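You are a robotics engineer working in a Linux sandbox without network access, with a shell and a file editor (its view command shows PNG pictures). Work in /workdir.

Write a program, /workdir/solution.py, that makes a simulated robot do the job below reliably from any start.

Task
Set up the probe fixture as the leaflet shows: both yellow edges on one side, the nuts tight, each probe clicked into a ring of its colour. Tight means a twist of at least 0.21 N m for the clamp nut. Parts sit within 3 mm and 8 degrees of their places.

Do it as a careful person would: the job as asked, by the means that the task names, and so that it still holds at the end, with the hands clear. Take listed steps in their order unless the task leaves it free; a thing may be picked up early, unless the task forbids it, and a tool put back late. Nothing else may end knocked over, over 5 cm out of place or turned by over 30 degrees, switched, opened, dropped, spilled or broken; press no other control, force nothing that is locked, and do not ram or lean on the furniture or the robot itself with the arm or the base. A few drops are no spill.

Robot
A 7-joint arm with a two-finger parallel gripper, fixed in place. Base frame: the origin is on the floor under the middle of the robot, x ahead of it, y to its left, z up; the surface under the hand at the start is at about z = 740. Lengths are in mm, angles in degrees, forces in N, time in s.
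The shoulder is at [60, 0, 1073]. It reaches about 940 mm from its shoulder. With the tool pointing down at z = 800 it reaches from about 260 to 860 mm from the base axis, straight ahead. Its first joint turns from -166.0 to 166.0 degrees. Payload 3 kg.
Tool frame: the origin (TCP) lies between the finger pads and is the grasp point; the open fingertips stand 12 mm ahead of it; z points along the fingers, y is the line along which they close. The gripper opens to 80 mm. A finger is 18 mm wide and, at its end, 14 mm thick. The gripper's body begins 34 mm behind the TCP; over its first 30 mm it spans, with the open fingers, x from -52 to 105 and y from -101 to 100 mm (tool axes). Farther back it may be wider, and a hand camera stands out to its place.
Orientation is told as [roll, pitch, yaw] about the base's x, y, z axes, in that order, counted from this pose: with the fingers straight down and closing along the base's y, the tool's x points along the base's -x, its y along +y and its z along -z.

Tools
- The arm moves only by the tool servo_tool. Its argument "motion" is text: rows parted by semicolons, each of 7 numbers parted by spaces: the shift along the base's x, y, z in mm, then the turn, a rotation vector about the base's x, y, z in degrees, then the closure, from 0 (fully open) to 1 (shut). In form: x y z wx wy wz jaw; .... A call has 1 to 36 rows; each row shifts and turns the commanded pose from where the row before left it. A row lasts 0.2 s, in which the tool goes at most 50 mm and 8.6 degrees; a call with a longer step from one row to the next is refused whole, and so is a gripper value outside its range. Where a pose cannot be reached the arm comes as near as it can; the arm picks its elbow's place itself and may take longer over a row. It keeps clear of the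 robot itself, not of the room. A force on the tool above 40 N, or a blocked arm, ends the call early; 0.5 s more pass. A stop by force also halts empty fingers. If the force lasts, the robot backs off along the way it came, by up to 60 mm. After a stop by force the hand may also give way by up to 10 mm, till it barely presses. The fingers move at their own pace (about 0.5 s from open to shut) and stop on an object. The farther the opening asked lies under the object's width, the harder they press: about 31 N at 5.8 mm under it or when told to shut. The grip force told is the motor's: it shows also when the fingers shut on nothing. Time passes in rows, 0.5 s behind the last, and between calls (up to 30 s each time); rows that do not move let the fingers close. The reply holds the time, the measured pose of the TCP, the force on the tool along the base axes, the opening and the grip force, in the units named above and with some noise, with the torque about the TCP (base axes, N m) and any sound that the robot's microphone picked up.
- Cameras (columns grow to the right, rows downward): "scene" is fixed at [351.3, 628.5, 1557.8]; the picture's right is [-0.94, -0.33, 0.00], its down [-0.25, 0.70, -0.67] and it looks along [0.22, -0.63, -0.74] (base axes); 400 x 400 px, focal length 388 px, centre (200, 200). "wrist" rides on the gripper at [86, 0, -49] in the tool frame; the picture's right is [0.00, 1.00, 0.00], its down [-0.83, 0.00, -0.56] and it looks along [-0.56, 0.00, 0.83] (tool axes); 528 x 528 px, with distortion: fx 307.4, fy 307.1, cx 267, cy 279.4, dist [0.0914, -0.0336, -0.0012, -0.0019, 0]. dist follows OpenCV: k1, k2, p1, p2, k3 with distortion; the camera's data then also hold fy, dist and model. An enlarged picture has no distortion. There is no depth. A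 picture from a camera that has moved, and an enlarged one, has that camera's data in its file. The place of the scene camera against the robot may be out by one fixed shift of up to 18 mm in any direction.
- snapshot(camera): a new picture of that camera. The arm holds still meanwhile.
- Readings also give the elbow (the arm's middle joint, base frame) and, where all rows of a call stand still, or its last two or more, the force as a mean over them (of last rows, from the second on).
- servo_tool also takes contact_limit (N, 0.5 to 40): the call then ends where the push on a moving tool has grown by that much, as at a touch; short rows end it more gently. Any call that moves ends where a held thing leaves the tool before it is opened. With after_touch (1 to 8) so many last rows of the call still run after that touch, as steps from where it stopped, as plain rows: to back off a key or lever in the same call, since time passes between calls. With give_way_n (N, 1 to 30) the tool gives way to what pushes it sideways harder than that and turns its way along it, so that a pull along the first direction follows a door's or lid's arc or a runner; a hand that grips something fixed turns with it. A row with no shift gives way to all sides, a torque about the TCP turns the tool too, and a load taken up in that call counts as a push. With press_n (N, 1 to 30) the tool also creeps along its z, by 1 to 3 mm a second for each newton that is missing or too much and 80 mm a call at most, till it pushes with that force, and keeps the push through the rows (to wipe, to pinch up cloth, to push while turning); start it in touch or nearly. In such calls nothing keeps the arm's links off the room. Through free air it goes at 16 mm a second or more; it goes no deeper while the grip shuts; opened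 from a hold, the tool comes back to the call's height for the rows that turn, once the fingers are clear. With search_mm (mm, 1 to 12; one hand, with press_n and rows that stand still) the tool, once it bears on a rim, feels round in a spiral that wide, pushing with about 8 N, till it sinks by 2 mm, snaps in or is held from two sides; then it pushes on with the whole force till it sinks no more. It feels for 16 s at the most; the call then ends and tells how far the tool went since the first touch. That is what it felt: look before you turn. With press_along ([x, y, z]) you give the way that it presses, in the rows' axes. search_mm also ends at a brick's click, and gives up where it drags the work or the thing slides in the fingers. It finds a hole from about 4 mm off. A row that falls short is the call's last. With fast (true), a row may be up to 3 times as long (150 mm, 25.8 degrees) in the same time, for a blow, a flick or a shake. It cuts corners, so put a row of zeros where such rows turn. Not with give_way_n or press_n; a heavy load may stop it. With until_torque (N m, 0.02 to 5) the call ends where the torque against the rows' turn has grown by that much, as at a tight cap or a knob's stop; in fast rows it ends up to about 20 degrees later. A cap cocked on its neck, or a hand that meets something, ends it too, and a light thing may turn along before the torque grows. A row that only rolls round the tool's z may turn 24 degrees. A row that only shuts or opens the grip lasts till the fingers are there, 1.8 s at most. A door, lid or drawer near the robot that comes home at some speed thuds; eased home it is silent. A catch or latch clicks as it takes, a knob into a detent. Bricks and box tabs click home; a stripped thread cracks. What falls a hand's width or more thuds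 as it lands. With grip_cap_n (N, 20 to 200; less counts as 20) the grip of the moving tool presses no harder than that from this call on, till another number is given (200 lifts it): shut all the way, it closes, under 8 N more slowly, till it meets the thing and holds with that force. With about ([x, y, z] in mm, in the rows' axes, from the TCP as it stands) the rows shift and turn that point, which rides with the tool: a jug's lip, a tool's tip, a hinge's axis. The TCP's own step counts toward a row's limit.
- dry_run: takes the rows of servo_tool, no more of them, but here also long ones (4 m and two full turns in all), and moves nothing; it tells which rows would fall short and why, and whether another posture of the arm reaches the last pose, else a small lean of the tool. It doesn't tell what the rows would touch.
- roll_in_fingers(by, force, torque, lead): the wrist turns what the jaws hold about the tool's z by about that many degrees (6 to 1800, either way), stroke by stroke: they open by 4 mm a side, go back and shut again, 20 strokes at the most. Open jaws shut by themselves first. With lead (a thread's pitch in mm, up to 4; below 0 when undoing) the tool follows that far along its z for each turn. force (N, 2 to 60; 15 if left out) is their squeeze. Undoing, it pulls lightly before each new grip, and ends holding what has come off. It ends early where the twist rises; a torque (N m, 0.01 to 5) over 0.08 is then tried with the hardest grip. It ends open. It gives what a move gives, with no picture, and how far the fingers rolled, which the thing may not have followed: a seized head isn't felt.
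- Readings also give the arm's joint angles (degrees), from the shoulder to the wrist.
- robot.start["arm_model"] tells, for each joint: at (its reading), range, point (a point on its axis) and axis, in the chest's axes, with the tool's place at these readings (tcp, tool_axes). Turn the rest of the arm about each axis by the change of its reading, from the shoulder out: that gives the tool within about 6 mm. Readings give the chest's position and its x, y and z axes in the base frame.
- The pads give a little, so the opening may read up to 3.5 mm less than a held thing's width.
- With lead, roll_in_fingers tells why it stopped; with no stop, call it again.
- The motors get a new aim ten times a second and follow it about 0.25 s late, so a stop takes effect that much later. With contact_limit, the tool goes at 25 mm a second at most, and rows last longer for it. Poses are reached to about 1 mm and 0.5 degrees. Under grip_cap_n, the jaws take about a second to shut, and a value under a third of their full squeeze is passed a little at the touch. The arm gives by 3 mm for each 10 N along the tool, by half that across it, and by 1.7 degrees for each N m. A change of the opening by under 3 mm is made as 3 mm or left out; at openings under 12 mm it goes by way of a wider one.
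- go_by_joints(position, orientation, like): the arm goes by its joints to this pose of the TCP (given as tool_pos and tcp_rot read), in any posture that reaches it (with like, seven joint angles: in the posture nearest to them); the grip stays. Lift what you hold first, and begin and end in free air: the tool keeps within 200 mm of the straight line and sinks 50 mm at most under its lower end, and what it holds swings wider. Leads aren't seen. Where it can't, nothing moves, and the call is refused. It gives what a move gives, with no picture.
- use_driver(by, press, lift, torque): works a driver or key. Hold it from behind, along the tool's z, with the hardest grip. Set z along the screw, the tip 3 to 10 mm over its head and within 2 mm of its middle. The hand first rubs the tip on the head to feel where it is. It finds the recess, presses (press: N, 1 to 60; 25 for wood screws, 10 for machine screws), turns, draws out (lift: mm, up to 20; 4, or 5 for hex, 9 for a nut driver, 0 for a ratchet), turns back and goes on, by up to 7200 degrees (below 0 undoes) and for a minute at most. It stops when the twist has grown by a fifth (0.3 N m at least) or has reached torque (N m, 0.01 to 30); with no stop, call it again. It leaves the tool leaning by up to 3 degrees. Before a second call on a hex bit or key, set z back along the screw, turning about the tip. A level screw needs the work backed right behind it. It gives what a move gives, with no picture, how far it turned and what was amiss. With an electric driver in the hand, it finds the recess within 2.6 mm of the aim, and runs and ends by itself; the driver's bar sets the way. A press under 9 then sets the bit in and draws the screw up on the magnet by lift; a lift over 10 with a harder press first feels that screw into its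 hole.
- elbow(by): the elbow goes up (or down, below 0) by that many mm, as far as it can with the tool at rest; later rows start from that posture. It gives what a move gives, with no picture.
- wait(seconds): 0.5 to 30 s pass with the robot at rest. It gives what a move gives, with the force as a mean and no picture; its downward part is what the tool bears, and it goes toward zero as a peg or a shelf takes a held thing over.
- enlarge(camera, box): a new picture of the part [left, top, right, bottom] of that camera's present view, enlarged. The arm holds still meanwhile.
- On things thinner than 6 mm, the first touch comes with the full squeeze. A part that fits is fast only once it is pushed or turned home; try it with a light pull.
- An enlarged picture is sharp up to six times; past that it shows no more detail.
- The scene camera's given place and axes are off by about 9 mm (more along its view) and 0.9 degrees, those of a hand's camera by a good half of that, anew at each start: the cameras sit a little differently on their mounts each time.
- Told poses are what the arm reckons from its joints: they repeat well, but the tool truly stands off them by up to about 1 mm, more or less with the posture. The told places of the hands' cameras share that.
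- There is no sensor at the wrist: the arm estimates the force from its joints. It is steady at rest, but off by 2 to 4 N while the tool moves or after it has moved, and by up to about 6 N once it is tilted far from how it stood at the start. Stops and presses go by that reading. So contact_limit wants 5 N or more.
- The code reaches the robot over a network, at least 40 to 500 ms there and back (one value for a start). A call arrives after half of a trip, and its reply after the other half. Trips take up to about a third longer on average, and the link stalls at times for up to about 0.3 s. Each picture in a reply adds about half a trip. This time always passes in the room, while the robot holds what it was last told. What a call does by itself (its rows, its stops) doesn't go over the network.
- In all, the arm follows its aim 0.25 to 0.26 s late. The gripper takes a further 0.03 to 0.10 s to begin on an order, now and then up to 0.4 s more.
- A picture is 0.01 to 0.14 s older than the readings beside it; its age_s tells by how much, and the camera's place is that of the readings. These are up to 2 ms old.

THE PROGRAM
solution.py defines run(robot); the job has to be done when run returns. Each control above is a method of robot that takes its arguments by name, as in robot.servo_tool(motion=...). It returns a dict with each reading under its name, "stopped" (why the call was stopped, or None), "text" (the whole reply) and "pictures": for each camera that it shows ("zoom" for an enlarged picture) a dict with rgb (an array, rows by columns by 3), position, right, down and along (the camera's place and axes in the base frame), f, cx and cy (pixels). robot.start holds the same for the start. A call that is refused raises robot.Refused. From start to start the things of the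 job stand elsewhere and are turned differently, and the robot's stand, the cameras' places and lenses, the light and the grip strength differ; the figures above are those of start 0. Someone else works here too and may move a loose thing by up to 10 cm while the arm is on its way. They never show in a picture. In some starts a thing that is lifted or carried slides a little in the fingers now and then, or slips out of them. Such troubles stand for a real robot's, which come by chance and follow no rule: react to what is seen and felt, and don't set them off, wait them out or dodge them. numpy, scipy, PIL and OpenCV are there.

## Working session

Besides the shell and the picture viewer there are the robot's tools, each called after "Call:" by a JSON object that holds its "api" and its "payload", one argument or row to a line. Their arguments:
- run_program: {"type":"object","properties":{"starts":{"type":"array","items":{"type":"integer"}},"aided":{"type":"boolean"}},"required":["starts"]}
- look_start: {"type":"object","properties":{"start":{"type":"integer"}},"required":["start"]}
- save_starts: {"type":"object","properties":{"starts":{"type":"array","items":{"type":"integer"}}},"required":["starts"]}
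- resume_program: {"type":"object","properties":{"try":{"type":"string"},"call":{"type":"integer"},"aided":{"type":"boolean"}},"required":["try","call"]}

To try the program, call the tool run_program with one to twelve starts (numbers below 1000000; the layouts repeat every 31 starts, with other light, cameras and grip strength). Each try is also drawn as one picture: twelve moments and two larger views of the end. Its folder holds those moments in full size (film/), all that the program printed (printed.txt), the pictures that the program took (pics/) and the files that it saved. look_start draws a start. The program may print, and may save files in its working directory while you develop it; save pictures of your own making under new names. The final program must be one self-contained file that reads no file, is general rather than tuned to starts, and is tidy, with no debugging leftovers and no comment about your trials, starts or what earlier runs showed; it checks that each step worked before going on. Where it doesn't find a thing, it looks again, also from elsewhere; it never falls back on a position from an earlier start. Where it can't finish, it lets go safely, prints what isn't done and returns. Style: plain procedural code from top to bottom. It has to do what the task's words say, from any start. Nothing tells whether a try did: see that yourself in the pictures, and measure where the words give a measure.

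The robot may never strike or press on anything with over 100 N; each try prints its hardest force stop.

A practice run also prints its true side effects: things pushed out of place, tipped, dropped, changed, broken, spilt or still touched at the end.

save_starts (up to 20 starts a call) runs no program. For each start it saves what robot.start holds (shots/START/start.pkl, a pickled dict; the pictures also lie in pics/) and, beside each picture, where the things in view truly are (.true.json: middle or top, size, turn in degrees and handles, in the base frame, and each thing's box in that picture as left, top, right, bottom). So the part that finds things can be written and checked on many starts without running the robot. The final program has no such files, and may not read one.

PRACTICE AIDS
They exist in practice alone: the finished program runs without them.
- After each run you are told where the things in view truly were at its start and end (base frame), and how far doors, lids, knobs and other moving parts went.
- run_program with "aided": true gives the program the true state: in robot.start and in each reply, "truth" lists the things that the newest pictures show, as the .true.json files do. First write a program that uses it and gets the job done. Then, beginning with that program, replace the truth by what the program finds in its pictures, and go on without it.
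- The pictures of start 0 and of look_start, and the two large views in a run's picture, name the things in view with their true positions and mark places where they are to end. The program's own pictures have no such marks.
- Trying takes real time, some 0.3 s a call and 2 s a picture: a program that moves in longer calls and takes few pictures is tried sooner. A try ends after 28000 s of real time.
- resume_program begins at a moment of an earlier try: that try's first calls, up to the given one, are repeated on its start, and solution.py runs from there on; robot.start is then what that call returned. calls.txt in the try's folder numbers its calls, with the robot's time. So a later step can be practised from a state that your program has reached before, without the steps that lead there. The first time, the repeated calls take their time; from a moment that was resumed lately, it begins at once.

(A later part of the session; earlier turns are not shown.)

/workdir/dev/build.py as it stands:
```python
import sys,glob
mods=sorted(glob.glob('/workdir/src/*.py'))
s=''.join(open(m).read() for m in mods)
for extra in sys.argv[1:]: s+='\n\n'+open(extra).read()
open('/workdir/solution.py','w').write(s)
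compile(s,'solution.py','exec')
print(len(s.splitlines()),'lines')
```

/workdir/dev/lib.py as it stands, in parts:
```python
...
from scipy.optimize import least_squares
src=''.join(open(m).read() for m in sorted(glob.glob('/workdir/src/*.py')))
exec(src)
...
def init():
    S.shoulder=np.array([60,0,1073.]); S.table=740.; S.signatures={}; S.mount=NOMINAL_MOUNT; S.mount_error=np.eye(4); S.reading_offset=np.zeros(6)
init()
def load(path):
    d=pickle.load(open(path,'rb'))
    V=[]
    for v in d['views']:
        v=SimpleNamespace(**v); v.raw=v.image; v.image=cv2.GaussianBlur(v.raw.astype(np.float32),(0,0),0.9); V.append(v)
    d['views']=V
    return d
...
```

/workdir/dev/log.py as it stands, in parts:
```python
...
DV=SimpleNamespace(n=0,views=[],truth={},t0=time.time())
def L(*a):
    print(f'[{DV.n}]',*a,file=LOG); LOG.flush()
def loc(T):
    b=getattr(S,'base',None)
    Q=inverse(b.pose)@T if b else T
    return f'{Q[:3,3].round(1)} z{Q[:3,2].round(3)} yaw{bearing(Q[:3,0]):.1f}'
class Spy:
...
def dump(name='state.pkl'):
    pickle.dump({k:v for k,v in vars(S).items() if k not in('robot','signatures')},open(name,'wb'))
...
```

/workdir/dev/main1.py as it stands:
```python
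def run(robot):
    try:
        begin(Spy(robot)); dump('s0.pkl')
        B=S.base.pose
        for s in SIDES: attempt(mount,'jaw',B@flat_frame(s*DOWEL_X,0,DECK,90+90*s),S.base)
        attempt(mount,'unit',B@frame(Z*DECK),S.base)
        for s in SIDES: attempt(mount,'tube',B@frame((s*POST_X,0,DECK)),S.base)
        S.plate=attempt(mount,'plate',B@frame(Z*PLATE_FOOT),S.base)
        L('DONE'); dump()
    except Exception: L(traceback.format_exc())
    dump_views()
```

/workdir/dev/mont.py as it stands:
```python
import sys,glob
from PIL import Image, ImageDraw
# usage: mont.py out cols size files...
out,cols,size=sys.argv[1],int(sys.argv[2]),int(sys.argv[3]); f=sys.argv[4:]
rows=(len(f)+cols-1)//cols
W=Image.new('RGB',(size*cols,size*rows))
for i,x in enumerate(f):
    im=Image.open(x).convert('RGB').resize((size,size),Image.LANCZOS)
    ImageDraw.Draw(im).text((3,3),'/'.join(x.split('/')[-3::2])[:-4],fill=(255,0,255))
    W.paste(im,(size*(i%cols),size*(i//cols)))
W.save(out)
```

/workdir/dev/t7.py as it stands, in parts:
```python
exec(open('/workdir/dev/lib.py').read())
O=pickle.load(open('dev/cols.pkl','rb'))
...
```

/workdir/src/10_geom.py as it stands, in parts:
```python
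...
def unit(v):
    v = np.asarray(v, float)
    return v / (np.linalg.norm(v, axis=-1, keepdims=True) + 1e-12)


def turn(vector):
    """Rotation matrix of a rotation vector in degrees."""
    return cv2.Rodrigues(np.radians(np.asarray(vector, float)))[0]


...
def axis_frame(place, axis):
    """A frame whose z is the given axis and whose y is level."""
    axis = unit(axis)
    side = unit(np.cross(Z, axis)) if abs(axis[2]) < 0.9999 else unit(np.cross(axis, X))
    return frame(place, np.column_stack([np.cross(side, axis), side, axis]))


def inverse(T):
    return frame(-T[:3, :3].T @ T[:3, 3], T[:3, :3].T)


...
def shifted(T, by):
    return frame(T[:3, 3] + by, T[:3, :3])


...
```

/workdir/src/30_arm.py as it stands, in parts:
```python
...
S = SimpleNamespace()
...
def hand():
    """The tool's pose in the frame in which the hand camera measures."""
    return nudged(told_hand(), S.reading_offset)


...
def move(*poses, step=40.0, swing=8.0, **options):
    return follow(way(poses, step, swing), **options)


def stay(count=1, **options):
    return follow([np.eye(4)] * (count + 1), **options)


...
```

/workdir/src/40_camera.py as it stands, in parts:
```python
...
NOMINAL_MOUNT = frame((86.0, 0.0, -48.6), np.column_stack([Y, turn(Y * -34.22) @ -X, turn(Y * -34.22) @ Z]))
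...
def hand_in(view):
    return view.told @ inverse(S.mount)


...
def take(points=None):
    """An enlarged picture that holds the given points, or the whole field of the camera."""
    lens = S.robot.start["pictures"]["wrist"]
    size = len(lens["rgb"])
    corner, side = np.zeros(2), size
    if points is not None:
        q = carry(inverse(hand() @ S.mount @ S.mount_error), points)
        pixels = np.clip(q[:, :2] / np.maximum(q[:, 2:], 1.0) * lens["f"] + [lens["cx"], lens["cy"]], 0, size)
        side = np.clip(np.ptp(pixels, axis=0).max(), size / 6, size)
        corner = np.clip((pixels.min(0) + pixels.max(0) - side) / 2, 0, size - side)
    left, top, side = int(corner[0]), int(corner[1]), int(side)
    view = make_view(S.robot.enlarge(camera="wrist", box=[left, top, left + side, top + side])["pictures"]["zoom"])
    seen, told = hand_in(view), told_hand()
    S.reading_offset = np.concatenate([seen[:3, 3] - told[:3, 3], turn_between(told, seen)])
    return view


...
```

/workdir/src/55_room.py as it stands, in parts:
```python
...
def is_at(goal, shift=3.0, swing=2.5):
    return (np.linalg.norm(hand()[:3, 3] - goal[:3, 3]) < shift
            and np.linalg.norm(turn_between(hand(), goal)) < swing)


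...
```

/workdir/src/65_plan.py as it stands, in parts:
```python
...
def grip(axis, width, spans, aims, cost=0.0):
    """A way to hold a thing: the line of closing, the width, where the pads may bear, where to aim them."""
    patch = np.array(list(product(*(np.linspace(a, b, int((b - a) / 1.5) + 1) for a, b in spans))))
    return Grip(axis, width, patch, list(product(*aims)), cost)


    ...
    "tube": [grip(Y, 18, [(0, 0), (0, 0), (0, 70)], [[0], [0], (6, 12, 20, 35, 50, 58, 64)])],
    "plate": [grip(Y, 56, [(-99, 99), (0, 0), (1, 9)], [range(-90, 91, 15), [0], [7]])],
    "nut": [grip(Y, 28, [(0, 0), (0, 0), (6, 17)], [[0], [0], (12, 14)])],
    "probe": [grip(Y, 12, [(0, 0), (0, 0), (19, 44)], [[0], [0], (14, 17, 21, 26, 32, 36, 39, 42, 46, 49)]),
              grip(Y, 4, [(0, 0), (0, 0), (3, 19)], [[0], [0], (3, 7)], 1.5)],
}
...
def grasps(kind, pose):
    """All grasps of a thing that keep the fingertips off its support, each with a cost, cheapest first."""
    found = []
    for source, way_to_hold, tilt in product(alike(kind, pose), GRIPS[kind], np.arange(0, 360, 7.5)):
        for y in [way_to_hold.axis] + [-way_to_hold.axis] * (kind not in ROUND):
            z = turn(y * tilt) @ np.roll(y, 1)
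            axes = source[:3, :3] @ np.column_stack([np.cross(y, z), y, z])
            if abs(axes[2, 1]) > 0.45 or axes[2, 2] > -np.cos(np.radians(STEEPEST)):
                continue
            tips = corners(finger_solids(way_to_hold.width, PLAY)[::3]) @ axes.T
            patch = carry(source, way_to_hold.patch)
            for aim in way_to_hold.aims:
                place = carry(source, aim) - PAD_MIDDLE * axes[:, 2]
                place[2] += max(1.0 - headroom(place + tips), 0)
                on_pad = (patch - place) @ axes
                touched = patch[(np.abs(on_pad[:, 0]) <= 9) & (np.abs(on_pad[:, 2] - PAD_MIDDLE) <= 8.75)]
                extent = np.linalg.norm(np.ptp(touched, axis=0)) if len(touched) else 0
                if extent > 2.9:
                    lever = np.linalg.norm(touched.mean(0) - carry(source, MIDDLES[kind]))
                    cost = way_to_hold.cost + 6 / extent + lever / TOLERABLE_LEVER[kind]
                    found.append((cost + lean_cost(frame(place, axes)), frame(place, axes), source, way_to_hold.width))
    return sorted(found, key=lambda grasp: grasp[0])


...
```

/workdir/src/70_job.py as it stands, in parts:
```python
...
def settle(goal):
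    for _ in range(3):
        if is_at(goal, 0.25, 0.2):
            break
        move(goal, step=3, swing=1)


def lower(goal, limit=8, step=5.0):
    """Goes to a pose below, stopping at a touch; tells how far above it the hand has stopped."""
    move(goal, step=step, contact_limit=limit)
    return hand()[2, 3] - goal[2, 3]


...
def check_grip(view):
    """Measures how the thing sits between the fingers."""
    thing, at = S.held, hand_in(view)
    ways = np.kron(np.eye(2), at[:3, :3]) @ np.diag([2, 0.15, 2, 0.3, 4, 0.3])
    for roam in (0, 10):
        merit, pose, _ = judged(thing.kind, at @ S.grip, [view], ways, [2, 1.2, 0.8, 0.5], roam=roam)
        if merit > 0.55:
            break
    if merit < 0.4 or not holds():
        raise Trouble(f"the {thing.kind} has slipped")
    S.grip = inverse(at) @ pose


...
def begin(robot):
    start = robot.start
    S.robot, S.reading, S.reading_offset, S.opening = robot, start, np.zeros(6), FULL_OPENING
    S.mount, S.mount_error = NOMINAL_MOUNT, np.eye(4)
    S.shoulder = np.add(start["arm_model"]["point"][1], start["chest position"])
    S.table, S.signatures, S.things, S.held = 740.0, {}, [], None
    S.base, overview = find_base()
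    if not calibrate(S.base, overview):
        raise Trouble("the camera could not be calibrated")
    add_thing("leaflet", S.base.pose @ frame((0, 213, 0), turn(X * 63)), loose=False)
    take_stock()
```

```bash
cd /workdir && python - <<'EOF'
s=open('src/40_camera.py').read()
s=s.replace('''    lens = S.robot.start["pictures"]["wrist"]
    size = len(lens["rgb"])
''','''    lens, size = S.lens, len(S.lens["rgb"])
''')
open('src/40_camera.py','w').write(s)
s=open('src/70_job.py').read()
s=s.replace('''    S.mount, S.mount_error = NOMINAL_MOUNT, np.eye(4)
''','''    S.lens, S.mount_error = start["pictures"]["wrist"], np.eye(4)
''')
s=s.replace('''    for _ in range(3):
        if is_at(goal, 0.25, 0.2):
            break
        move(goal, step=3, swing=1)
''','''    for _ in range(3):
        miss = goal[:3, 3] - hand()[:3, 3]
        if np.hypot(*miss[:2]) < 0.4 and is_at(goal, 1.5, 0.5):
            break
        move(shifted(goal, -0.1 * unit(miss)), step=3, swing=1)
''')
s=s.replace("np.diag([2, 0.15, 2, 0.3, 4, 0.3])","np.diag([2, 0.15, 2, 0.6, 4, 0.3])")
open('src/70_job.py','w').write(s)
s=open('src/65_plan.py').read()
s=s.replace('''    "plate": [grip(Y, 56, [(-99, 99), (0, 0), (1, 9)], [range(-90, 91, 15), [0], [7]])],
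''','''    "plate": [grip(Y, 56, [(-99, 99), (0, 0), (1, 9)], [range(-90, 91, 15), [0], [7]])]
    + [grip(turn(X * roll) @ Y, 56.8, [(-99, 99), (0, 0), (5, 5)], [range(-90, 91, 15), [0], [7]], abs(roll) / 6)
       for roll in (10, -10, 16, -16)],
''')
s=s.replace("z = turn(y * tilt) @ np.roll(y, 1)","z = turn(y * tilt) @ axis_frame(np.zeros(3), y)[:3, 0]")
open('src/65_plan.py','w').write(s)
import re,glob
for f in glob.glob('src/*.py'):
    s=open(f).read(); s=s.replace('S.mount @','MOUNT @').replace('inverse(S.mount)','inverse(MOUNT)').replace('NOMINAL_MOUNT','MOUNT'); open(f,'w').write(s)
s=open('dev/lib.py').read().replace('S.mount=NOMINAL_MOUNT; ',''); open('dev/lib.py','w').write(s)
EOF
grep -n "S.mount\b" src/*.py; cat dev/t7.py; cat > dev/sim.py <<'EOF'
# offline layout from truth
exec(open('/workdir/dev/lib.py').read())
def truth(s):
    T={}
    for f in ('scene','wrist'):
        for t in json.load(open(f'/workdir/shots/{s}/pics/000_{f}.true.json'))['things']: T[(t['name'],tuple(t['centre']))]=t
    return list(T.values())
EOF
python - <<'EOF'
exec(open('/workdir/dev/sim.py').read())
for s in (0,4,25):
    print(s)
    for t in truth(s): print('  ',t['name'],t['centre'],t['yaw'],t['tilt'],t['foot_top_z'])
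EOF
```

```text
exec(open('/workdir/dev/lib.py').read())
O=pickle.load(open('dev/cols.pkl','rb'))
for st in (4,):
    d=load(f'/workdir/runs/009_start{st}/data.pkl'); init(); B=d['B']; S.table=B[2,3]; S.things=[]; S.held=None
    S.base=add_thing('base',B,loose=False); add_thing("leaflet", B @ frame((0, 213, 0), turn(X * 63)), loose=False)
    add_thing('nest board',B@frame((-315,45,0)),loose=False); add_thing('probe board',B@frame((310,40,0)),loose=False)
    T=[add_thing(o['kind'],o['pose']) for o in O if o['st']==st]
    def loc(T): Q=inverse(B)@T; return f'{Q[:3,3].round(1)} z{Q[:3,2].round(2)} yaw{bearing(Q[:3,0]):.0f}'
    seats=[('jaw',flat_frame(s*DOWEL_X,0,DECK,90+90*s)) for s in SIDES]+[('unit',frame(Z*12))]+[('tube',frame((s*86,0,12))) for s in SIDES]+[('plate',frame(Z*82))]+[('nut',frame((s*86,0,92))) for s in SIDES]+[('probe',frame((x,y,73))) for _,x,y in RINGS]
    for kind,seat in seats:
        th=[t for t in S.things if t.kind==kind and t.loose][0]; seat=B@seat
        goals=[(up/12,shifted(p,Z*up)) for p in either_way(kind,seat) for up in ((0,4,8) if kind=='probe' else (0,))]
        t=time.time(); p=best_move(th,th.pose,goals,kind=='nut'); t1=time.time()-t
        print(kind,round(p.cost,2),round(t1,1),p.hand is not None and (p.width,loc(p.hand),loc(p.goal@inverse(p.source)@p.hand)))
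        if p.cost>3.2:
            t=time.time(); p=by_way_of_table(th,goals,kind=='nut'); print('   via',round(p.cost,2),round(time.time()-t,1),p.hand is not None and (p.width,loc(p.hand),loc(p.goal@inverse(p.source)@p.hand)))
        th.pose=seat; th.loose=False
0
   nest jaw [602.0, 363.0, 758.0] -69.0 0 [748.0, 768.0]
   spacer tube [794.0, 156.0, 775.0] 150.0 0 [740.0, 810.0]
   nest jaw [476.0, 248.0, 750.0] 28.0 0 [740.0, 760.0]
   spacer tube [512.0, 393.0, 775.0] 112.0 0 [740.0, 810.0]
   master unit [631.0, 218.0, 777.0] 1.0 0 [748.0, 806.0]
   probe plate [767.0, 297.0, 765.0] -87.0 0 [760.0, 770.0]
   clamp nut [731.0, -201.0, 753.0] 25.0 90 [735.0, 771.0]
   clamp nut [671.0, -239.0, 756.0] 159.0 0 [748.0, 765.0]
   brown probe [598.0, -314.0, 754.0] -33.0 90 [746.0, 761.0]
   black probe [563.0, -189.0, 746.0] -43.0 90 [738.0, 753.0]
   grey probe [543.0, -389.0, 754.0] 94.0 90 [746.0, 761.0]
   brown probe [560.0, -355.0, 754.0] -14.0 90 [747.0, 760.0]
   black probe [783.0, -394.0, 754.0] 52.0 90 [746.0, 761.0]
   grey probe [606.0, -414.0, 754.0] -1.0 90 [746.0, 761.0]
   red probe [665.0, -317.0, 754.0] -43.0 90 [746.0, 761.0]
   blue probe [565.0, -290.0, 754.0] 84.0 90 [746.0, 761.0]
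4
   nest jaw [110.0, 774.0, 758.0] -46.0 0 [748.0, 768.0]
   spacer tube [204.0, 852.0, 783.0] -119.0 0 [748.0, 818.0]
   nest jaw [159.0, 727.0, 758.0] -40.0 0 [748.0, 768.0]
   spacer tube [357.0, 721.0, 775.0] 46.0 0 [740.0, 810.0]
   master unit [268.0, 674.0, 777.0] -70.0 0 [748.0, 806.0]
   probe plate [286.0, 847.0, 765.0] -43.0 0 [760.0, 770.0]
   clamp nut [787.0, 400.0, 756.0] 74.0 0 [748.0, 765.0]
   clamp nut [674.0, 444.0, 756.0] -151.0 0 [748.0, 765.0]
   brown probe [660.0, 355.0, 754.0] 17.0 90 [746.0, 761.0]
   black probe [451.0, 375.0, 746.0] 121.0 90 [740.0, 752.0]
   grey probe [622.0, 310.0, 754.0] 86.0 90 [746.0, 761.0]
   brown probe [638.0, 210.0, 754.0] 13.0 90 [748.0, 760.0]
   black probe [754.0, 279.0, 754.0] 30.0 90 [746.0, 761.0]
   grey probe [619.0, 246.0, 754.0] 139.0 90 [746.0, 761.0]
   red probe [659.0, 269.0, 754.0] 64.0 90 [746.0, 761.0]
   blue probe [699.0, 312.0, 754.0] 87.0 90 [746.0, 761.0]
25
   nest jaw [480.0, 316.0, 750.0] 161.0 0 [740.0, 760.0]
   spacer tube [701.0, 335.0, 783.0] 27.0 0 [748.0, 818.0]
   nest jaw [589.0, 360.0, 758.0] -86.0 0 [748.0, 768.0]
   spacer tube [633.0, 319.0, 783.0] -95.0 0 [748.0, 818.0]
   master unit [664.0, 235.0, 777.0] 96.0 0 [748.0, 806.0]
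   probe plate [763.0, 351.0, 765.0] -89.0 0 [760.0, 770.0]
   clamp nut [559.0, -393.0, 756.0] 112.0 0 [748.0, 765.0]
   clamp nut [797.0, -297.0, 756.0] -113.0 0 [748.0, 765.0]
   brown probe [612.0, -276.0, 754.0] 7.0 90 [746.0, 761.0]
   black probe [487.0, -117.0, 746.0] -140.0 90 [740.0, 752.0]
   grey probe [634.0, -369.0, 771.0] 90.0 0 [749.0, 794.0]
   brown probe [551.0, -348.0, 754.0] -24.0 90 [746.0, 761.0]
   black probe [606.0, -430.0, 746.0] -122.0 90 [737.0, 754.0]
   grey probe [636.0, -334.0, 754.0] -32.0 90 [746.0, 761.0]
   red probe [596.0, -342.0, 754.0] 65.0 90 [746.0, 761.0]
   blue probe [651.0, -280.0, 754.0] 5.0 90 [746.0, 761.0]
```

```bash
cd /workdir && python - <<'EOF'
s=open('dev/log.py').read()
s+='''
_attempt=attempt
def attempt(step,*a):
    r=_attempt(step,*a); dump(f's{DV.n:04d}.pkl'); L('== done',step.__name__,a[0] if a else ''); return r
def resume(robot,path):
    import os
    vars(S).update(pickle.load(open(path,'rb'))); S.robot=Spy(robot); S.signatures={}; S.reading=robot.start
    DV.n=int(os.path.basename(path)[1:5])
'''
open('dev/log.py','w').write(s)
EOF
python dev/build.py dev/log.py dev/main1.py
```

```text
1543 lines
```

Call:
{"api": "run_program", "payload": {
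  "starts": [4,6],
  "aided": true
}}

```text
start 4: the program ran to its end; ended at 111 s after 52 calls; force stops 0; side effects: pf jaw is still touched; picture: runs/014_start4/film.png
truly, at the start (base frame, mm): nest jaw middle [110.0, 774.0, 758.0], turned -46.0 degrees; spacer tube middle [204.0, 852.0, 783.0], turned -119.0 degrees; nest jaw middle [159.0, 727.0, 758.0], turned -40.0 degrees; spacer tube middle [357.0, 721.0, 775.0], turned 46.0 degrees; master unit middle [268.0, 674.0, 777.0], turned -70.0 degrees; probe plate middle [286.0, 847.0, 765.0], turned -43.0 degrees; clamp nut middle [787.0, 400.0, 756.0], turned 74.0 degrees; clamp nut middle [674.0, 444.0, 756.0], turned -151.0 degrees; brown probe middle [660.0, 355.0, 754.0], turned 17.0 degrees; black probe middle [451.0, 375.0, 746.0], turned 121.0 degrees; grey probe middle [622.0, 310.0, 754.0], turned 86.0 degrees; brown probe middle [638.0, 210.0, 754.0], turned 13.0 degrees; black probe middle [754.0, 279.0, 754.0], turned 30.0 degrees; grey probe middle [619.0, 246.0, 754.0], turned 139.0 degrees; red probe middle [659.0, 269.0, 754.0], turned 64.0 degrees; blue probe middle [699.0, 312.0, 754.0], turned 87.0 degrees
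truly, at the end (base frame, mm): nest jaw middle [110.0, 774.0, 758.0], turned -46.0 degrees; nest jaw middle [285.0, 386.0, 771.0], turned 135.0 degrees; spacer tube middle [357.0, 721.0, 775.0], turned 46.0 degrees; probe plate middle [286.0, 847.0, 765.0], turned -43.0 degrees; clamp nut middle [787.0, 400.0, 756.0], turned 74.0 degrees; clamp nut middle [674.0, 444.0, 756.0], turned -151.0 degrees; brown probe middle [660.0, 355.0, 754.0], turned 17.0 degrees; black probe middle [451.0, 375.0, 746.0], turned 121.0 degrees; grey probe middle [622.0, 310.0, 754.0], turned 86.0 degrees; brown probe middle [638.0, 210.0, 754.0], turned 13.0 degrees; black probe middle [754.0, 279.0, 754.0], turned 30.0 degrees; grey probe middle [619.0, 246.0, 754.0], turned 139.0 degrees; red probe middle [659.0, 269.0, 754.0], turned 64.0 degrees; blue probe middle [699.0, 312.0, 754.0], turned 87.0 degrees; fixture base middle [421.0, 527.0, 794.0], turned -45.0 degrees; nest kit board middle [221.0, 777.0, 752.0], turned -43.0 degrees

start 6: the program ran to its end; ended at 293 s after 203 calls; force stops 0; side effects: none; picture: runs/014_start6/film.png
truly, at the start (base frame, mm): nest jaw middle [568.0, 290.0, 758.0], turned -60.0 degrees; spacer tube middle [665.0, 320.0, 783.0], turned 90.0 degrees; nest jaw middle [511.0, 200.0, 756.0], turned 176.0 degrees; spacer tube middle [672.0, 234.0, 783.0], turned 126.0 degrees; master unit middle [670.0, 130.0, 777.0], turned -104.0 degrees; probe plate middle [755.0, 235.0, 765.0], turned -90.0 degrees; clamp nut middle [800.0, -243.0, 748.0], turned 92.0 degrees; clamp nut middle [689.0, -325.0, 756.0], turned 64.0 degrees; brown probe middle [565.0, -406.0, 754.0], turned 102.0 degrees; black probe middle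 [621.0, -316.0, 754.0], turned 17.0 degrees; grey probe middle [602.0, -425.0, 754.0], turned 127.0 degrees; brown probe middle [617.0, -353.0, 754.0], turned 119.0 degrees; black probe middle [695.0, -461.0, 754.0], turned 48.0 degrees; grey probe middle [676.0, -419.0, 754.0], turned 5.0 degrees; red probe middle [609.0, -475.0, 754.0], turned 55.0 degrees; blue probe middle [555.0, -477.0, 754.0], turned 78.0 degrees
truly, at the end (base frame, mm): nest jaw middle [619.0, -27.0, 764.0], turned 90.0 degrees; spacer tube middle [620.0, -161.0, 789.0], turned 142.0 degrees; nest jaw middle [620.0, -123.0, 764.0], turned -90.0 degrees; master unit middle [619.0, -76.0, 783.0], turned -90.0 degrees; probe plate middle [620.0, -75.0, 829.0], turned -90.0 degrees; clamp nut middle [800.0, -243.0, 748.0], turned 92.0 degrees; clamp nut middle [689.0, -325.0, 756.0], turned 64.0 degrees; brown probe middle [565.0, -406.0, 754.0], turned 102.0 degrees; black probe middle [621.0, -316.0, 754.0], turned 17.0 degrees; grey probe middle [602.0, -425.0, 754.0], turned 127.0 degrees; brown probe middle [617.0, -353.0, 754.0], turned 119.0 degrees; black probe middle [695.0, -461.0, 754.0], turned 48.0 degrees; grey probe middle [676.0, -419.0, 754.0], turned 5.0 degrees; red probe middle [609.0, -475.0, 754.0], turned 55.0 degrees; blue probe middle [555.0, -477.0, 754.0], turned 78.0 degrees; fixture base middle [620.0, -75.0, 794.0], turned -90.0 degrees
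```

```bash
cd /workdir && for s in 4 6; do echo == $s; grep -v "settle\|survey" runs/014_start$s/log.txt | cut -c1-190; done
```

```text
== 4
[15] calibrate True [420.1 525.4 739.3] -45.01 [-0.7  5.1  2.9]
[36] examine jaw None True 0.81 [-319.6  -42.3    8.3] z[0.01 0.   1.  ] yaw-175.0
[36] pick jaw cost 3.2 w 20 spare 9 hand [-318.   -58.4   26.3] z[-0.04  0.38 -0.93] yaw-85.2 ->  [-54.5  16.2  32. ] z[ 0.   -0.38 -0.92] yaw90.0
[39]  fit pick jaw 0.52 d [-0.01 -0.21 -0.1 ] w [ 0.  -0.1  0.1]
[43]    servo_tool {'contact_limit': 8} z 765.8 F [0.4, 1.3, 0.7] w 32.0 
[45]  picked w 19.4 F [-0.1, 0.4, -0.6] 42.1
[48]  fit check_grip jaw 0.43 d [-0.55  0.01  0.75] w [0.1 0.3 0. ]
[48]  fit check_grip jaw 0.34 d [-0.89  0.   -0.04] w [ 0.1 -0.9  0. ]
[48] TROUBLE in check_grip the jaw has slipped hand [-55.5  15.   57.9] z[-0.   -0.39 -0.92] yaw89.6 [47.5, 55.9, 16.1, 72.6, -8.1, 74.9, -161.6]
[52]  fit check_grip jaw 0.38 d [-0.53  0.01  0.74] w [0.  0.2 0. ]
[52]  fit check_grip jaw 0.38 d [-0.53  0.01  0.74] w [0.  0.2 0. ]
[52] TROUBLE in check_grip the jaw has slipped hand [  -3.4 -179.6   39.4] z[-0.   -0.38 -0.92] yaw90.2 [40.4, 29.0, 17.5, 127.0, -4.8, 47.3, -163.8]
[52] Traceback (most recent call last):
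  File "solution.py", line 1423, in attempt
    return step(*arguments)
  File "solution.py", line 1473, in g
    try: r=f(*a,**k)
           ~^^^^^^^^
  File "solution.py", line 1401, in mount
    insert(goal, guide)
    ~~~~~~^^^^^^^^^^^^^
  File "solution.py", line 1473, in g
    try: r=f(*a,**k)
           ~^^^^^^^^
  File "solution.py", line 1370, in insert
    check_grip(view)
    ~~~~~~~~~~^^^^^^
  File "solution.py", line 1473, in g
    try: r=f(*a,**k)
           ~^^^^^^^^
  File "solution.py", line 1321, in check_grip
    raise Trouble(f"the {thing.kind} has slipped")
<run_path>.Trouble: the jaw has slipped

During handling of the above exception, another exception occurred:

Traceback (most recent call last):
  File "solution.py", line 1537, in run
    for s in SIDES: attempt(mount,'jaw',B@flat_frame(s*DOWEL_X,0,DECK,90+90*s),S.base)
                    ~~~~~~~^^^^^^^^^^^^^^^^^^^^^^^^^^^^^^^^^^^^^^^^^^^^^^^^^^^^^^^^^^^
  File "solution.py", line 1526, in attempt
    r=_attempt(step,*a); dump(f's{DV.n:04d}.pkl'); L('== done',step.__name__,a[0] if a else ''); return r
  File "solution.py", line 1425, in attempt
    recover()
    ~~~~~~~^^
  File "solution.py", line 1415, in recover
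    put_down(shifted(pose, Z * (S.table - carry(pose, skin(S.held.kind))[:, 2].min())))
    ~~~~~~~~^^^^^^^^^^^^^^^^^^^^^^^^^^^^^^^^^^^^^^^^^^^^^^^^^^^^^^^^^^^^^^^^^^^^^^^^^^^
  File "solution.py", line 1473, in g
    try: r=f(*a,**k)
           ~^^^^^^^^
  File "solution.py", line 1337, in put_down
    check_grip(close_view(carry(hand() @ S.grip, skin(S.held.kind))))
    ~~~~~~~~~~^^^^^^^^^^^^^^^^^^^^^^^^^^^^^^^^^^^^^^^^^^^^^^^^^^^^^^^
  File "solution.py", line 1473, in g
    try: r=f(*a,**k)
           ~^^^^^^^^
  File "solution.py", line 1321, in check_grip
    raise Trouble(f"the {thing.kind} has slipped")
<run_path>.Trouble: the jaw has slipped

== 6
[15] calibrate True [621.9 -75.3 740.4] -89.82 [ 1.5 -3.9  0.6]
[42] examine jaw None True 0.85 [-359.7  -47.5    7.8] z[ 0. -0.  1.] yaw-150.4
[42] pick jaw cost 3.13 w 20 spare 5.6 hand [-351.7  -61.6   25.8] z[-0.19  0.33 -0.92] yaw119.5 ->  [-54.5  16.2  32. ] z[ 0.   -0.38 -0.92] yaw-90.0
[45]  fit pick jaw 0.78 d [-0.21  0.13 -0.02] w [ 0.  -0.   0.1]
[49]    servo_tool {'contact_limit': 8} z 765.9 F [0.7, -0.5, 1.6] w 28.9 
[51]  picked w 19.4 F [-1.6, -2.1, -0.6] 25.8
[55]  fit check_grip jaw 0.87 d [-0.93 -0.09  0.48] w [-0.  -0.3 -0.1]
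[55]  guide base [-0.57  0.25 -0.06] 0.84
[60]    servo_tool {'contact_limit': 8} z 778.5 F [1.2, 0.9, 0.9] w 19.4 
[61]    servo_tool {'contact_limit': 12} z 772.3 F [0.6, 0.4, 1.6] w 19.4 
[61]  inserted, left -0.71
[66]  fit seated jaw 0.84 d [-0.12  0.29 -1.35] w [ 0.5 -0.4 -0.2]
[66]  seated True [-54.9  -0.   12.7] z[ 0.01 -0.01  1.  ] yaw-0.2 cpu 37 real 122
[66] == done g jaw
[72] examine jaw None True 0.77 [-276.2 -111.     4.6] z[-0.03 -0.4   0.92] yaw85.6
[72] pick jaw cost 1.37 w 73.6 spare 2.9 hand [-276.4 -114.4   22.8] z[ 0.    0.02 -1.  ] yaw-94.4 ->  [50.3  0.  32. ] z[ 0.38 -0.   -0.92] yaw-0.0
[75]  fit pick jaw 0.73 d [-1.01 -0.25 -0.17] w [ 0.  -0.1  0.1]
[78]    servo_tool {'contact_limit': 8} z 762.7 F [-1.1, -0.4, 2.2] w 79.9 
[80]  picked w 73.8 F [-1.3, -1.2, 0.0] 25.4
[83]  fit check_grip jaw 0.67 d [-0.81  0.    1.46] w [ 0.3 -0.6 -0.1]
[83]  guide base [-0.4  -0.19 -0.  ] 0.77
[86]    servo_tool {'contact_limit': 8} z 779.1 F [-0.3, -0.4, 1.8] w 73.8 
[87]    servo_tool {'contact_limit': 12} z 773.4 F [-0.3, -1.1, 1.2] w 73.8 
[87]  inserted, left -0.03
[92]  fit seated jaw 0.81 d [-0.11 -0.05 -0.66] w [-0.2 -0.3 -0.1]
[92]  seated True [54.6 -0.1 13.4] z[-0.   -0.01  1.  ] yaw179.8 cpu 39 real 162
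[92] == done g jaw
[98] examine unit None True 0.76 [-205.6   50.6    7.9] z[-0. -0.  1.] yaw-14.1
[98] pick unit cost 1.74 w 55.5 spare 9 hand [-206.    50.5   56.1] z[ 0.13 -0.03 -0.99] yaw-14.2 ->  [-0.4 -0.  62.2] z[ 0.13  0.   -0.99] yaw0.0
[101]  fit pick unit 0.81 d [-0.36 -0.25 -0.12] w [ 0.1 -0.   0.1]
[103]    servo_tool {'contact_limit': 8} z 795.9 F [0.5, -1.0, -0.4] w 68.0 
[105]  picked w 55.1 F [-0.4, -0.2, -2.8] 25.9
[108]  fit check_grip unit 0.76 d [-0.12 -0.01 -0.14] w [-0.1 -0.3  0. ]
[108]  guide base [-0.03  0.08 -0.  ] 0.88
[113]    servo_tool {'contact_limit': 8} z 816.0 F [0.4, -2.0, -1.6] w 54.7 
[114]    servo_tool {'contact_limit': 12} z 802.3 F [-0.7, -0.6, 0.7] w 55.1 
[114]  inserted, left 0.14
[119]  fit seated unit 0.77 d [-0.7  -0.18 -0.81] w [ 0.3 -0.6  0.2]
[119]  seated True [ 0.  -0.4 13.2] z[ 0.01 -0.01  1.  ] yaw0.2 cpu 41 real 198
[119] == done g unit
[125] examine tube None True 0.59 [-309.6   52.6    8.1] z[ 0. -0.  1.] yaw99.8
[125] pick tube cost 1.23 w 18 spare 9 hand [-309.4   52.3   75.4] z[-0.  0. -1.] yaw-30.2 ->  [-86.    0.   81.2] z[-0.  0. -1.] yaw44.8
[128]  fit pick tube 0.56 d [-0.16 -0.17 -0.01] w [ 0.1 -0.   0. ]
[130]    servo_tool {'contact_limit': 8} z 814.6 F [-0.1, -0.8, 1.1] w 29.9 
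[132]  picked w 16.3 F [-0.7, -0.4, -0.5] 26.1
[135]  fit check_grip tube 0.95 d [-0.48  0.1   0.59] w [-0.4 -0.4 -0. ]
[135]  guide base [ 0.14 -0.04 -0.02] 0.91
[140]    servo_tool {'contact_limit': 8} z 911.3 F [-0.5, -1.4, 0.4] w 16.3 
[141]    servo_tool {'contact_limit': 12} z 900.6 F [-0.5, 0.3, -0.2] w 16.3 stopped in row 7: the force on the tool changed by as much as was asked; the commanded pose now lies on the row's
[141]  inserted, left 79.36
[146]  fit seated tube 0.76 d [-0.1  -0.09 -0.73] w [ 0.1 -0.  -0. ]
[146]  seated True [-86.   -0.1  13.3] z[ 0. -0.  1.] yaw-135.2 cpu 45 real 237
[146] == done g tube
[152] examine tube None True 0.64 [-395.6   45.7    7.9] z[ 0. -0.  1.] yaw79.8
[152] pick tube cost 1.22 w 18 spare 9 hand [-395.5   45.6   75.2] z[-0.  0. -1.] yaw-15.2 ->  [86.  -0.  81.2] z[ 0. -0. -1.] yaw29.8
[155]  fit pick tube 0.58 d [-0.52 -0.88 -0.06] w [ 0.1 -0.   0. ]
[159]    servo_tool {'contact_limit': 8} z 817.2 F [1.6, -2.1, 0.9] w 28.2 
[161]  picked w 16.3 F [-0.6, -1.8, -0.6] 26.6
[164]  fit check_grip tube 0.9 d [-0.57  0.02  1.  ] w [-0.1  0.1  0. ]
[164]  guide base [-0.52 -0.05 -0.05] 0.79
[169]    servo_tool {'contact_limit': 8} z 912.5 F [0.2, -0.3, 0.5] w 16.3 
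[170]    servo_tool {'contact_limit': 12} z 902.1 F [0.0, -0.7, -0.5] w 16.3 stopped in row 7: the force on the tool changed by as much as was asked; the commanded pose now lies on the row's
[170]  inserted, left 78.96
[175]  fit seated tube 0.57 d [-0.77 -0.7  -0.12] w [0.2 0.  0. ]
[175]  seated True [86.6 -0.8 13.9] z[0. 0. 1.] yaw-150.2 cpu 48 real 274
[175] == done g tube
[181] examine plate None True 0.82 [-310.5  135.5   21.2] z[0.   0.01 1.  ] yaw0.0
[181] pick plate cost 0.33 w 56 spare 9 hand [-310.5  135.6   31.5] z[-0.   -0.01 -1.  ] yaw0.0 ->  [-0.   0.  94.2] z[ 0.  0. -1.] yaw-0.0
[184]  fit pick plate 0.83 d [-0.47 -1.33 -0.18] w [-0.3 -0.1 -0.1]
[188]    servo_tool {'contact_limit': 8} z 771.2 F [0.0, -0.2, -0.3] w 68.3 
[190]  picked w 55.8 F [-0.6, -0.3, -2.2] 25.9
[193]  fit check_grip plate 0.81 d [-0.64 -0.01  0.92] w [ 0.3 -0.3 -0. ]
[193]  guide base [0. 0. 0.] 0.0
[197]    servo_tool {'contact_limit': 8} z 854.2 F [0.2, -0.8, 0.2] w 55.8 
[198]    servo_tool {'contact_limit': 12} z 835.1 F [0.1, -1.0, 1.7] w 55.8 
[198]  inserted, left -0.06
[203]  fit seated plate 0.88 d [0.19 0.15 0.69] w [ 0.  -0.1  0.2]
[203]  seated True [-0.2  0.2 84.7] z[ 0. -0.  1.] yaw0.2 cpu 49 real 310
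[203] == done g plate
[203] DONE
```

```bash
cd /workdir && python dev/mont.py m.png 3 520 runs/014_start4/o036_examine.jpg runs/014_start4/o039_pick.jpg runs/014_start4/o048_check_grip.jpg runs/014_start6/o125_examine.jpg runs/014_start6/o128_pick.jpg runs/014_start6/o135_insert.jpg runs/014_start6/o175_seated.jpg runs/014_start6/o193_insert.jpg runs/014_start6/o203_seated.jpg; grep "^\[14[01]\]" runs/014_start6/log.txt
```

```text
[140]    servo_tool {'contact_limit': 8} z 911.3 F [-0.5, -1.4, 0.4] w 16.3 
[141]    servo_tool {'contact_limit': 12} z 900.6 F [-0.5, 0.3, -0.2] w 16.3 stopped in row 7: the force on the tool changed by as much as was asked; the commanded pose now lies on the row's line, as far along as the tool got
[141]  inserted, left 79.36
```

View /workdir/m.png

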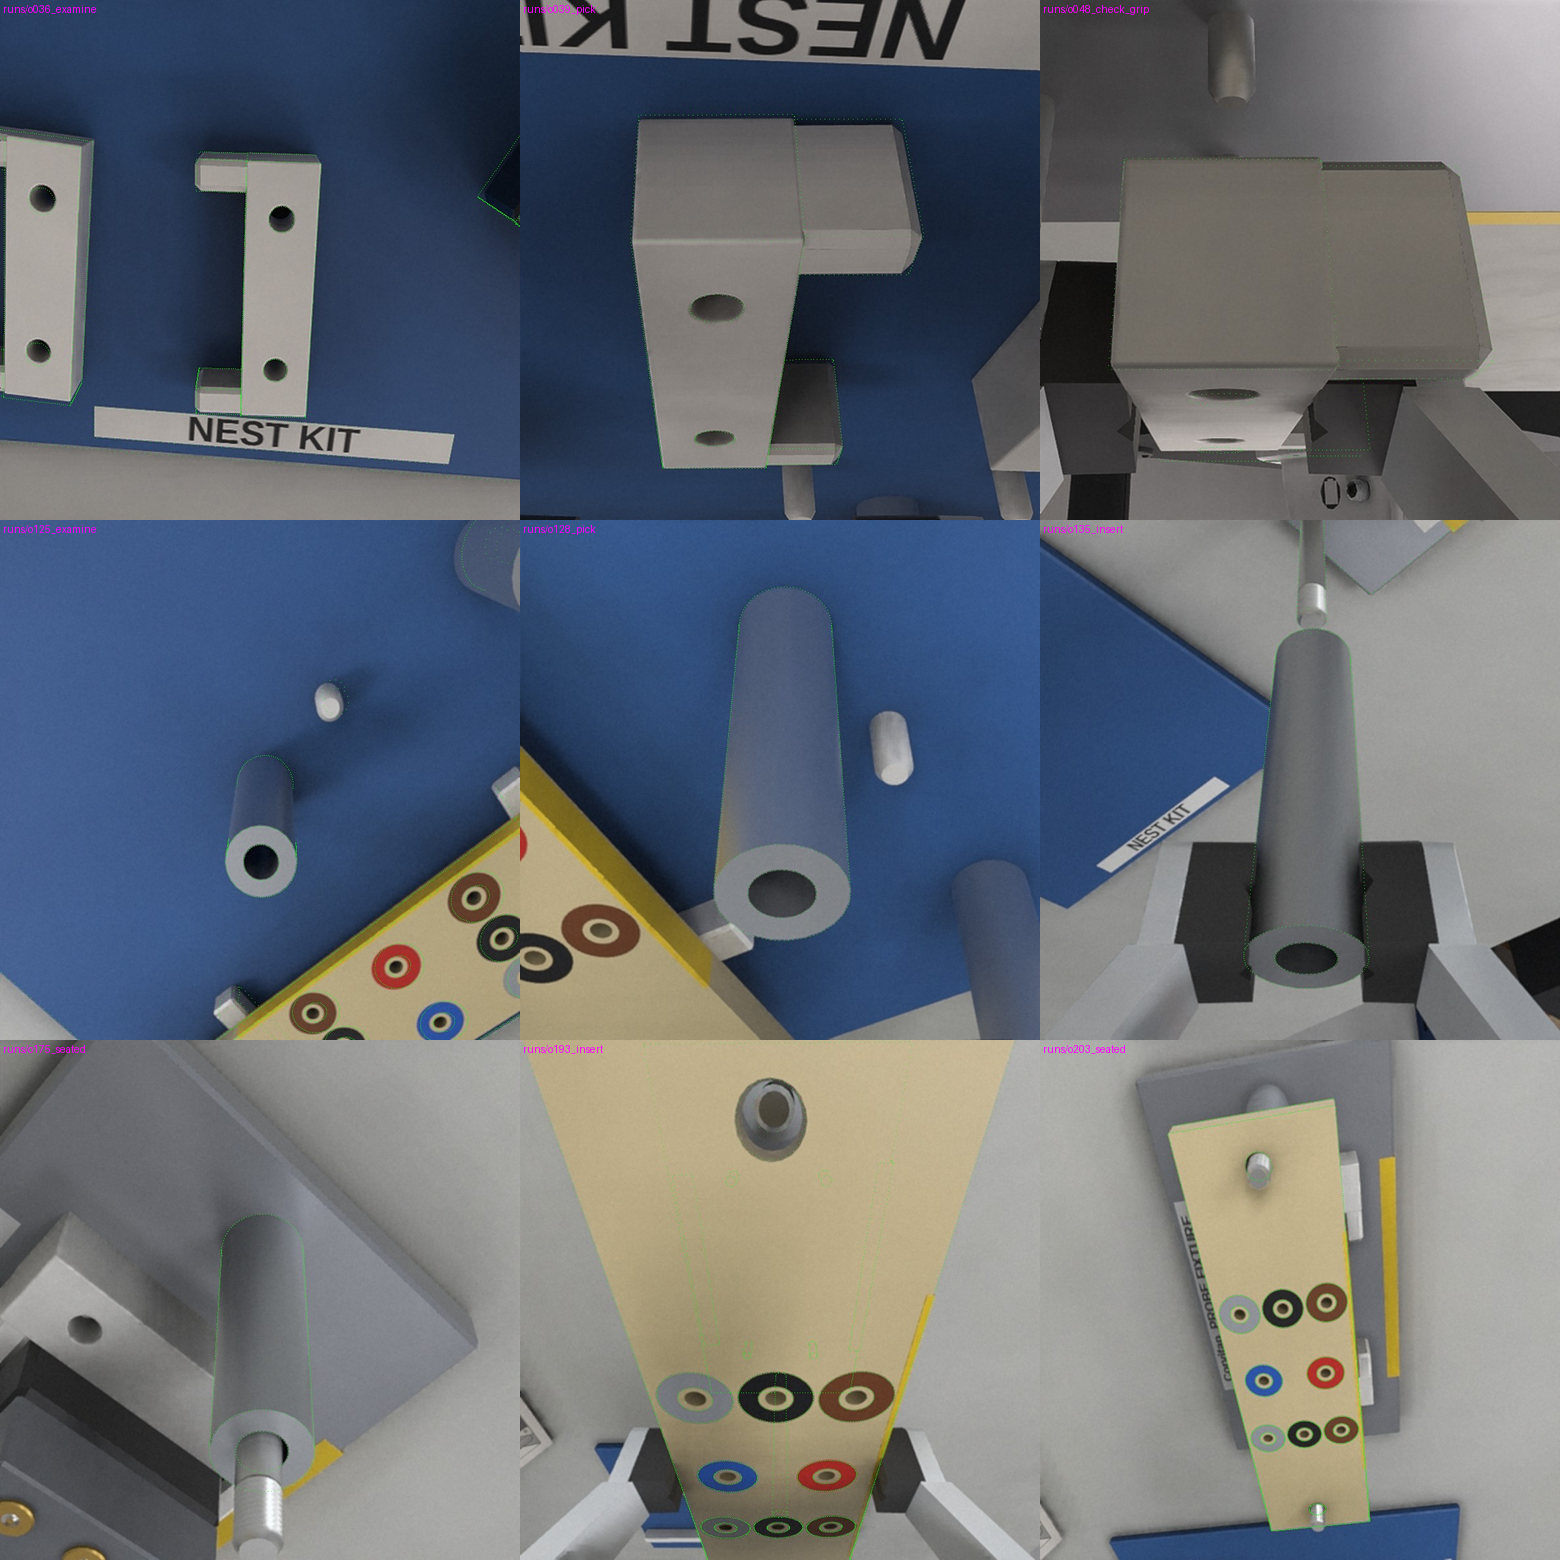

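```bash
cd /workdir && cat > dev/main2.py <<'EOF'
def run(robot):
    resume(robot,'/workdir/runs/014_start6/s0119.pkl'); S.opening=0; S.reading_offset=np.zeros(6)
    def rep(t): L(t,loc(hand()),S.reading['contact_force'],S.reading['t'])
    rep('start')
    stay(2, press_n=8, search_mm=3, press_along=[0, 0, -1]); rep('search')
    lower(shifted(hand(),-Z*(hand()[2,3]-821)),limit=12,step=4); rep('lower')
EOF
python dev/build.py dev/log.py dev/main2.py
```

```text
1538 lines
```

Call:
{"api": "resume_program", "payload": {
  "try": "014_start6",
  "call": 141
}}

```text
start 6: the program ran to its end; ended at 232 s after 2 calls; force stops 0; side effects: pf spacer is still touched; picture: runs/015_start6/film.png
truly, at the start (base frame, mm): nest jaw middle [568.0, 290.0, 758.0], turned -60.0 degrees; spacer tube middle [665.0, 320.0, 783.0], turned 90.0 degrees; nest jaw middle [511.0, 200.0, 756.0], turned 176.0 degrees; spacer tube middle [672.0, 234.0, 783.0], turned 126.0 degrees; master unit middle [670.0, 130.0, 777.0], turned -104.0 degrees; probe plate middle [755.0, 235.0, 765.0], turned -90.0 degrees; clamp nut middle [800.0, -243.0, 748.0], turned 92.0 degrees; clamp nut middle [689.0, -325.0, 756.0], turned 64.0 degrees; brown probe middle [565.0, -406.0, 754.0], turned 102.0 degrees; black probe middle [621.0, -316.0, 754.0], turned 17.0 degrees; grey probe middle [602.0, -425.0, 754.0], turned 127.0 degrees; brown probe middle [617.0, -353.0, 754.0], turned 119.0 degrees; black probe middle [695.0, -461.0, 754.0], turned 48.0 degrees; grey probe middle [676.0, -419.0, 754.0], turned 5.0 degrees; red probe middle [609.0, -475.0, 754.0], turned 55.0 degrees; blue probe middle [555.0, -477.0, 754.0], turned 78.0 degrees
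truly, at the end (base frame, mm): nest jaw middle [619.0, -27.0, 764.0], turned 90.0 degrees; spacer tube middle [665.0, 320.0, 783.0], turned 90.0 degrees; nest jaw middle [620.0, -123.0, 764.0], turned -90.0 degrees; spacer tube middle [620.0, 11.0, 789.0], turned -158.0 degrees; master unit middle [619.0, -76.0, 783.0], turned -90.0 degrees; probe plate middle [755.0, 235.0, 765.0], turned -90.0 degrees; clamp nut middle [800.0, -243.0, 748.0], turned 92.0 degrees; clamp nut middle [689.0, -325.0, 756.0], turned 64.0 degrees; brown probe middle [565.0, -406.0, 754.0], turned 102.0 degrees; black probe middle [621.0, -316.0, 754.0], turned 17.0 degrees; grey probe middle [602.0, -425.0, 754.0], turned 127.0 degrees; brown probe middle [617.0, -353.0, 754.0], turned 119.0 degrees; black probe middle [695.0, -461.0, 754.0], turned 48.0 degrees; grey probe middle [676.0, -419.0, 754.0], turned 5.0 degrees; red probe middle [609.0, -475.0, 754.0], turned 55.0 degrees; blue probe middle [555.0, -477.0, 754.0], turned 78.0 degrees
```

```bash
cd /workdir && ls runs | tail -2; cut -c1-420 runs/015*/log.txt
```

```text
014_start6
015_start6
[119] start [-86.5  -0.9 160.1] z[ 0.01  0.01 -1.  ] yaw44.8 [-0.5, 0.3, -0.2] 218.8
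[120]    servo_tool {'press_n': 8, 'search_mm': 3, 'press_along': [0, 0, -1]} z 820.9 F [-1.0, -0.8, 3.2] w 16.3 mean force: [-0.55, -0.62, 2.3]
[120] search [-86.9  -1.2  80.5] z[ 0.    0.01 -1.  ] yaw44.8 [-1.0, -0.8, 3.2] 231.4
[121]    servo_tool {'contact_limit': 12} z 820.9 F [-0.9, -0.7, 3.2] w 16.3 
[121] lower [-86.9  -1.2  80.5] z[ 0.    0.01 -1.  ] yaw44.8 [-0.9, -0.7, 3.2] 232.2
```

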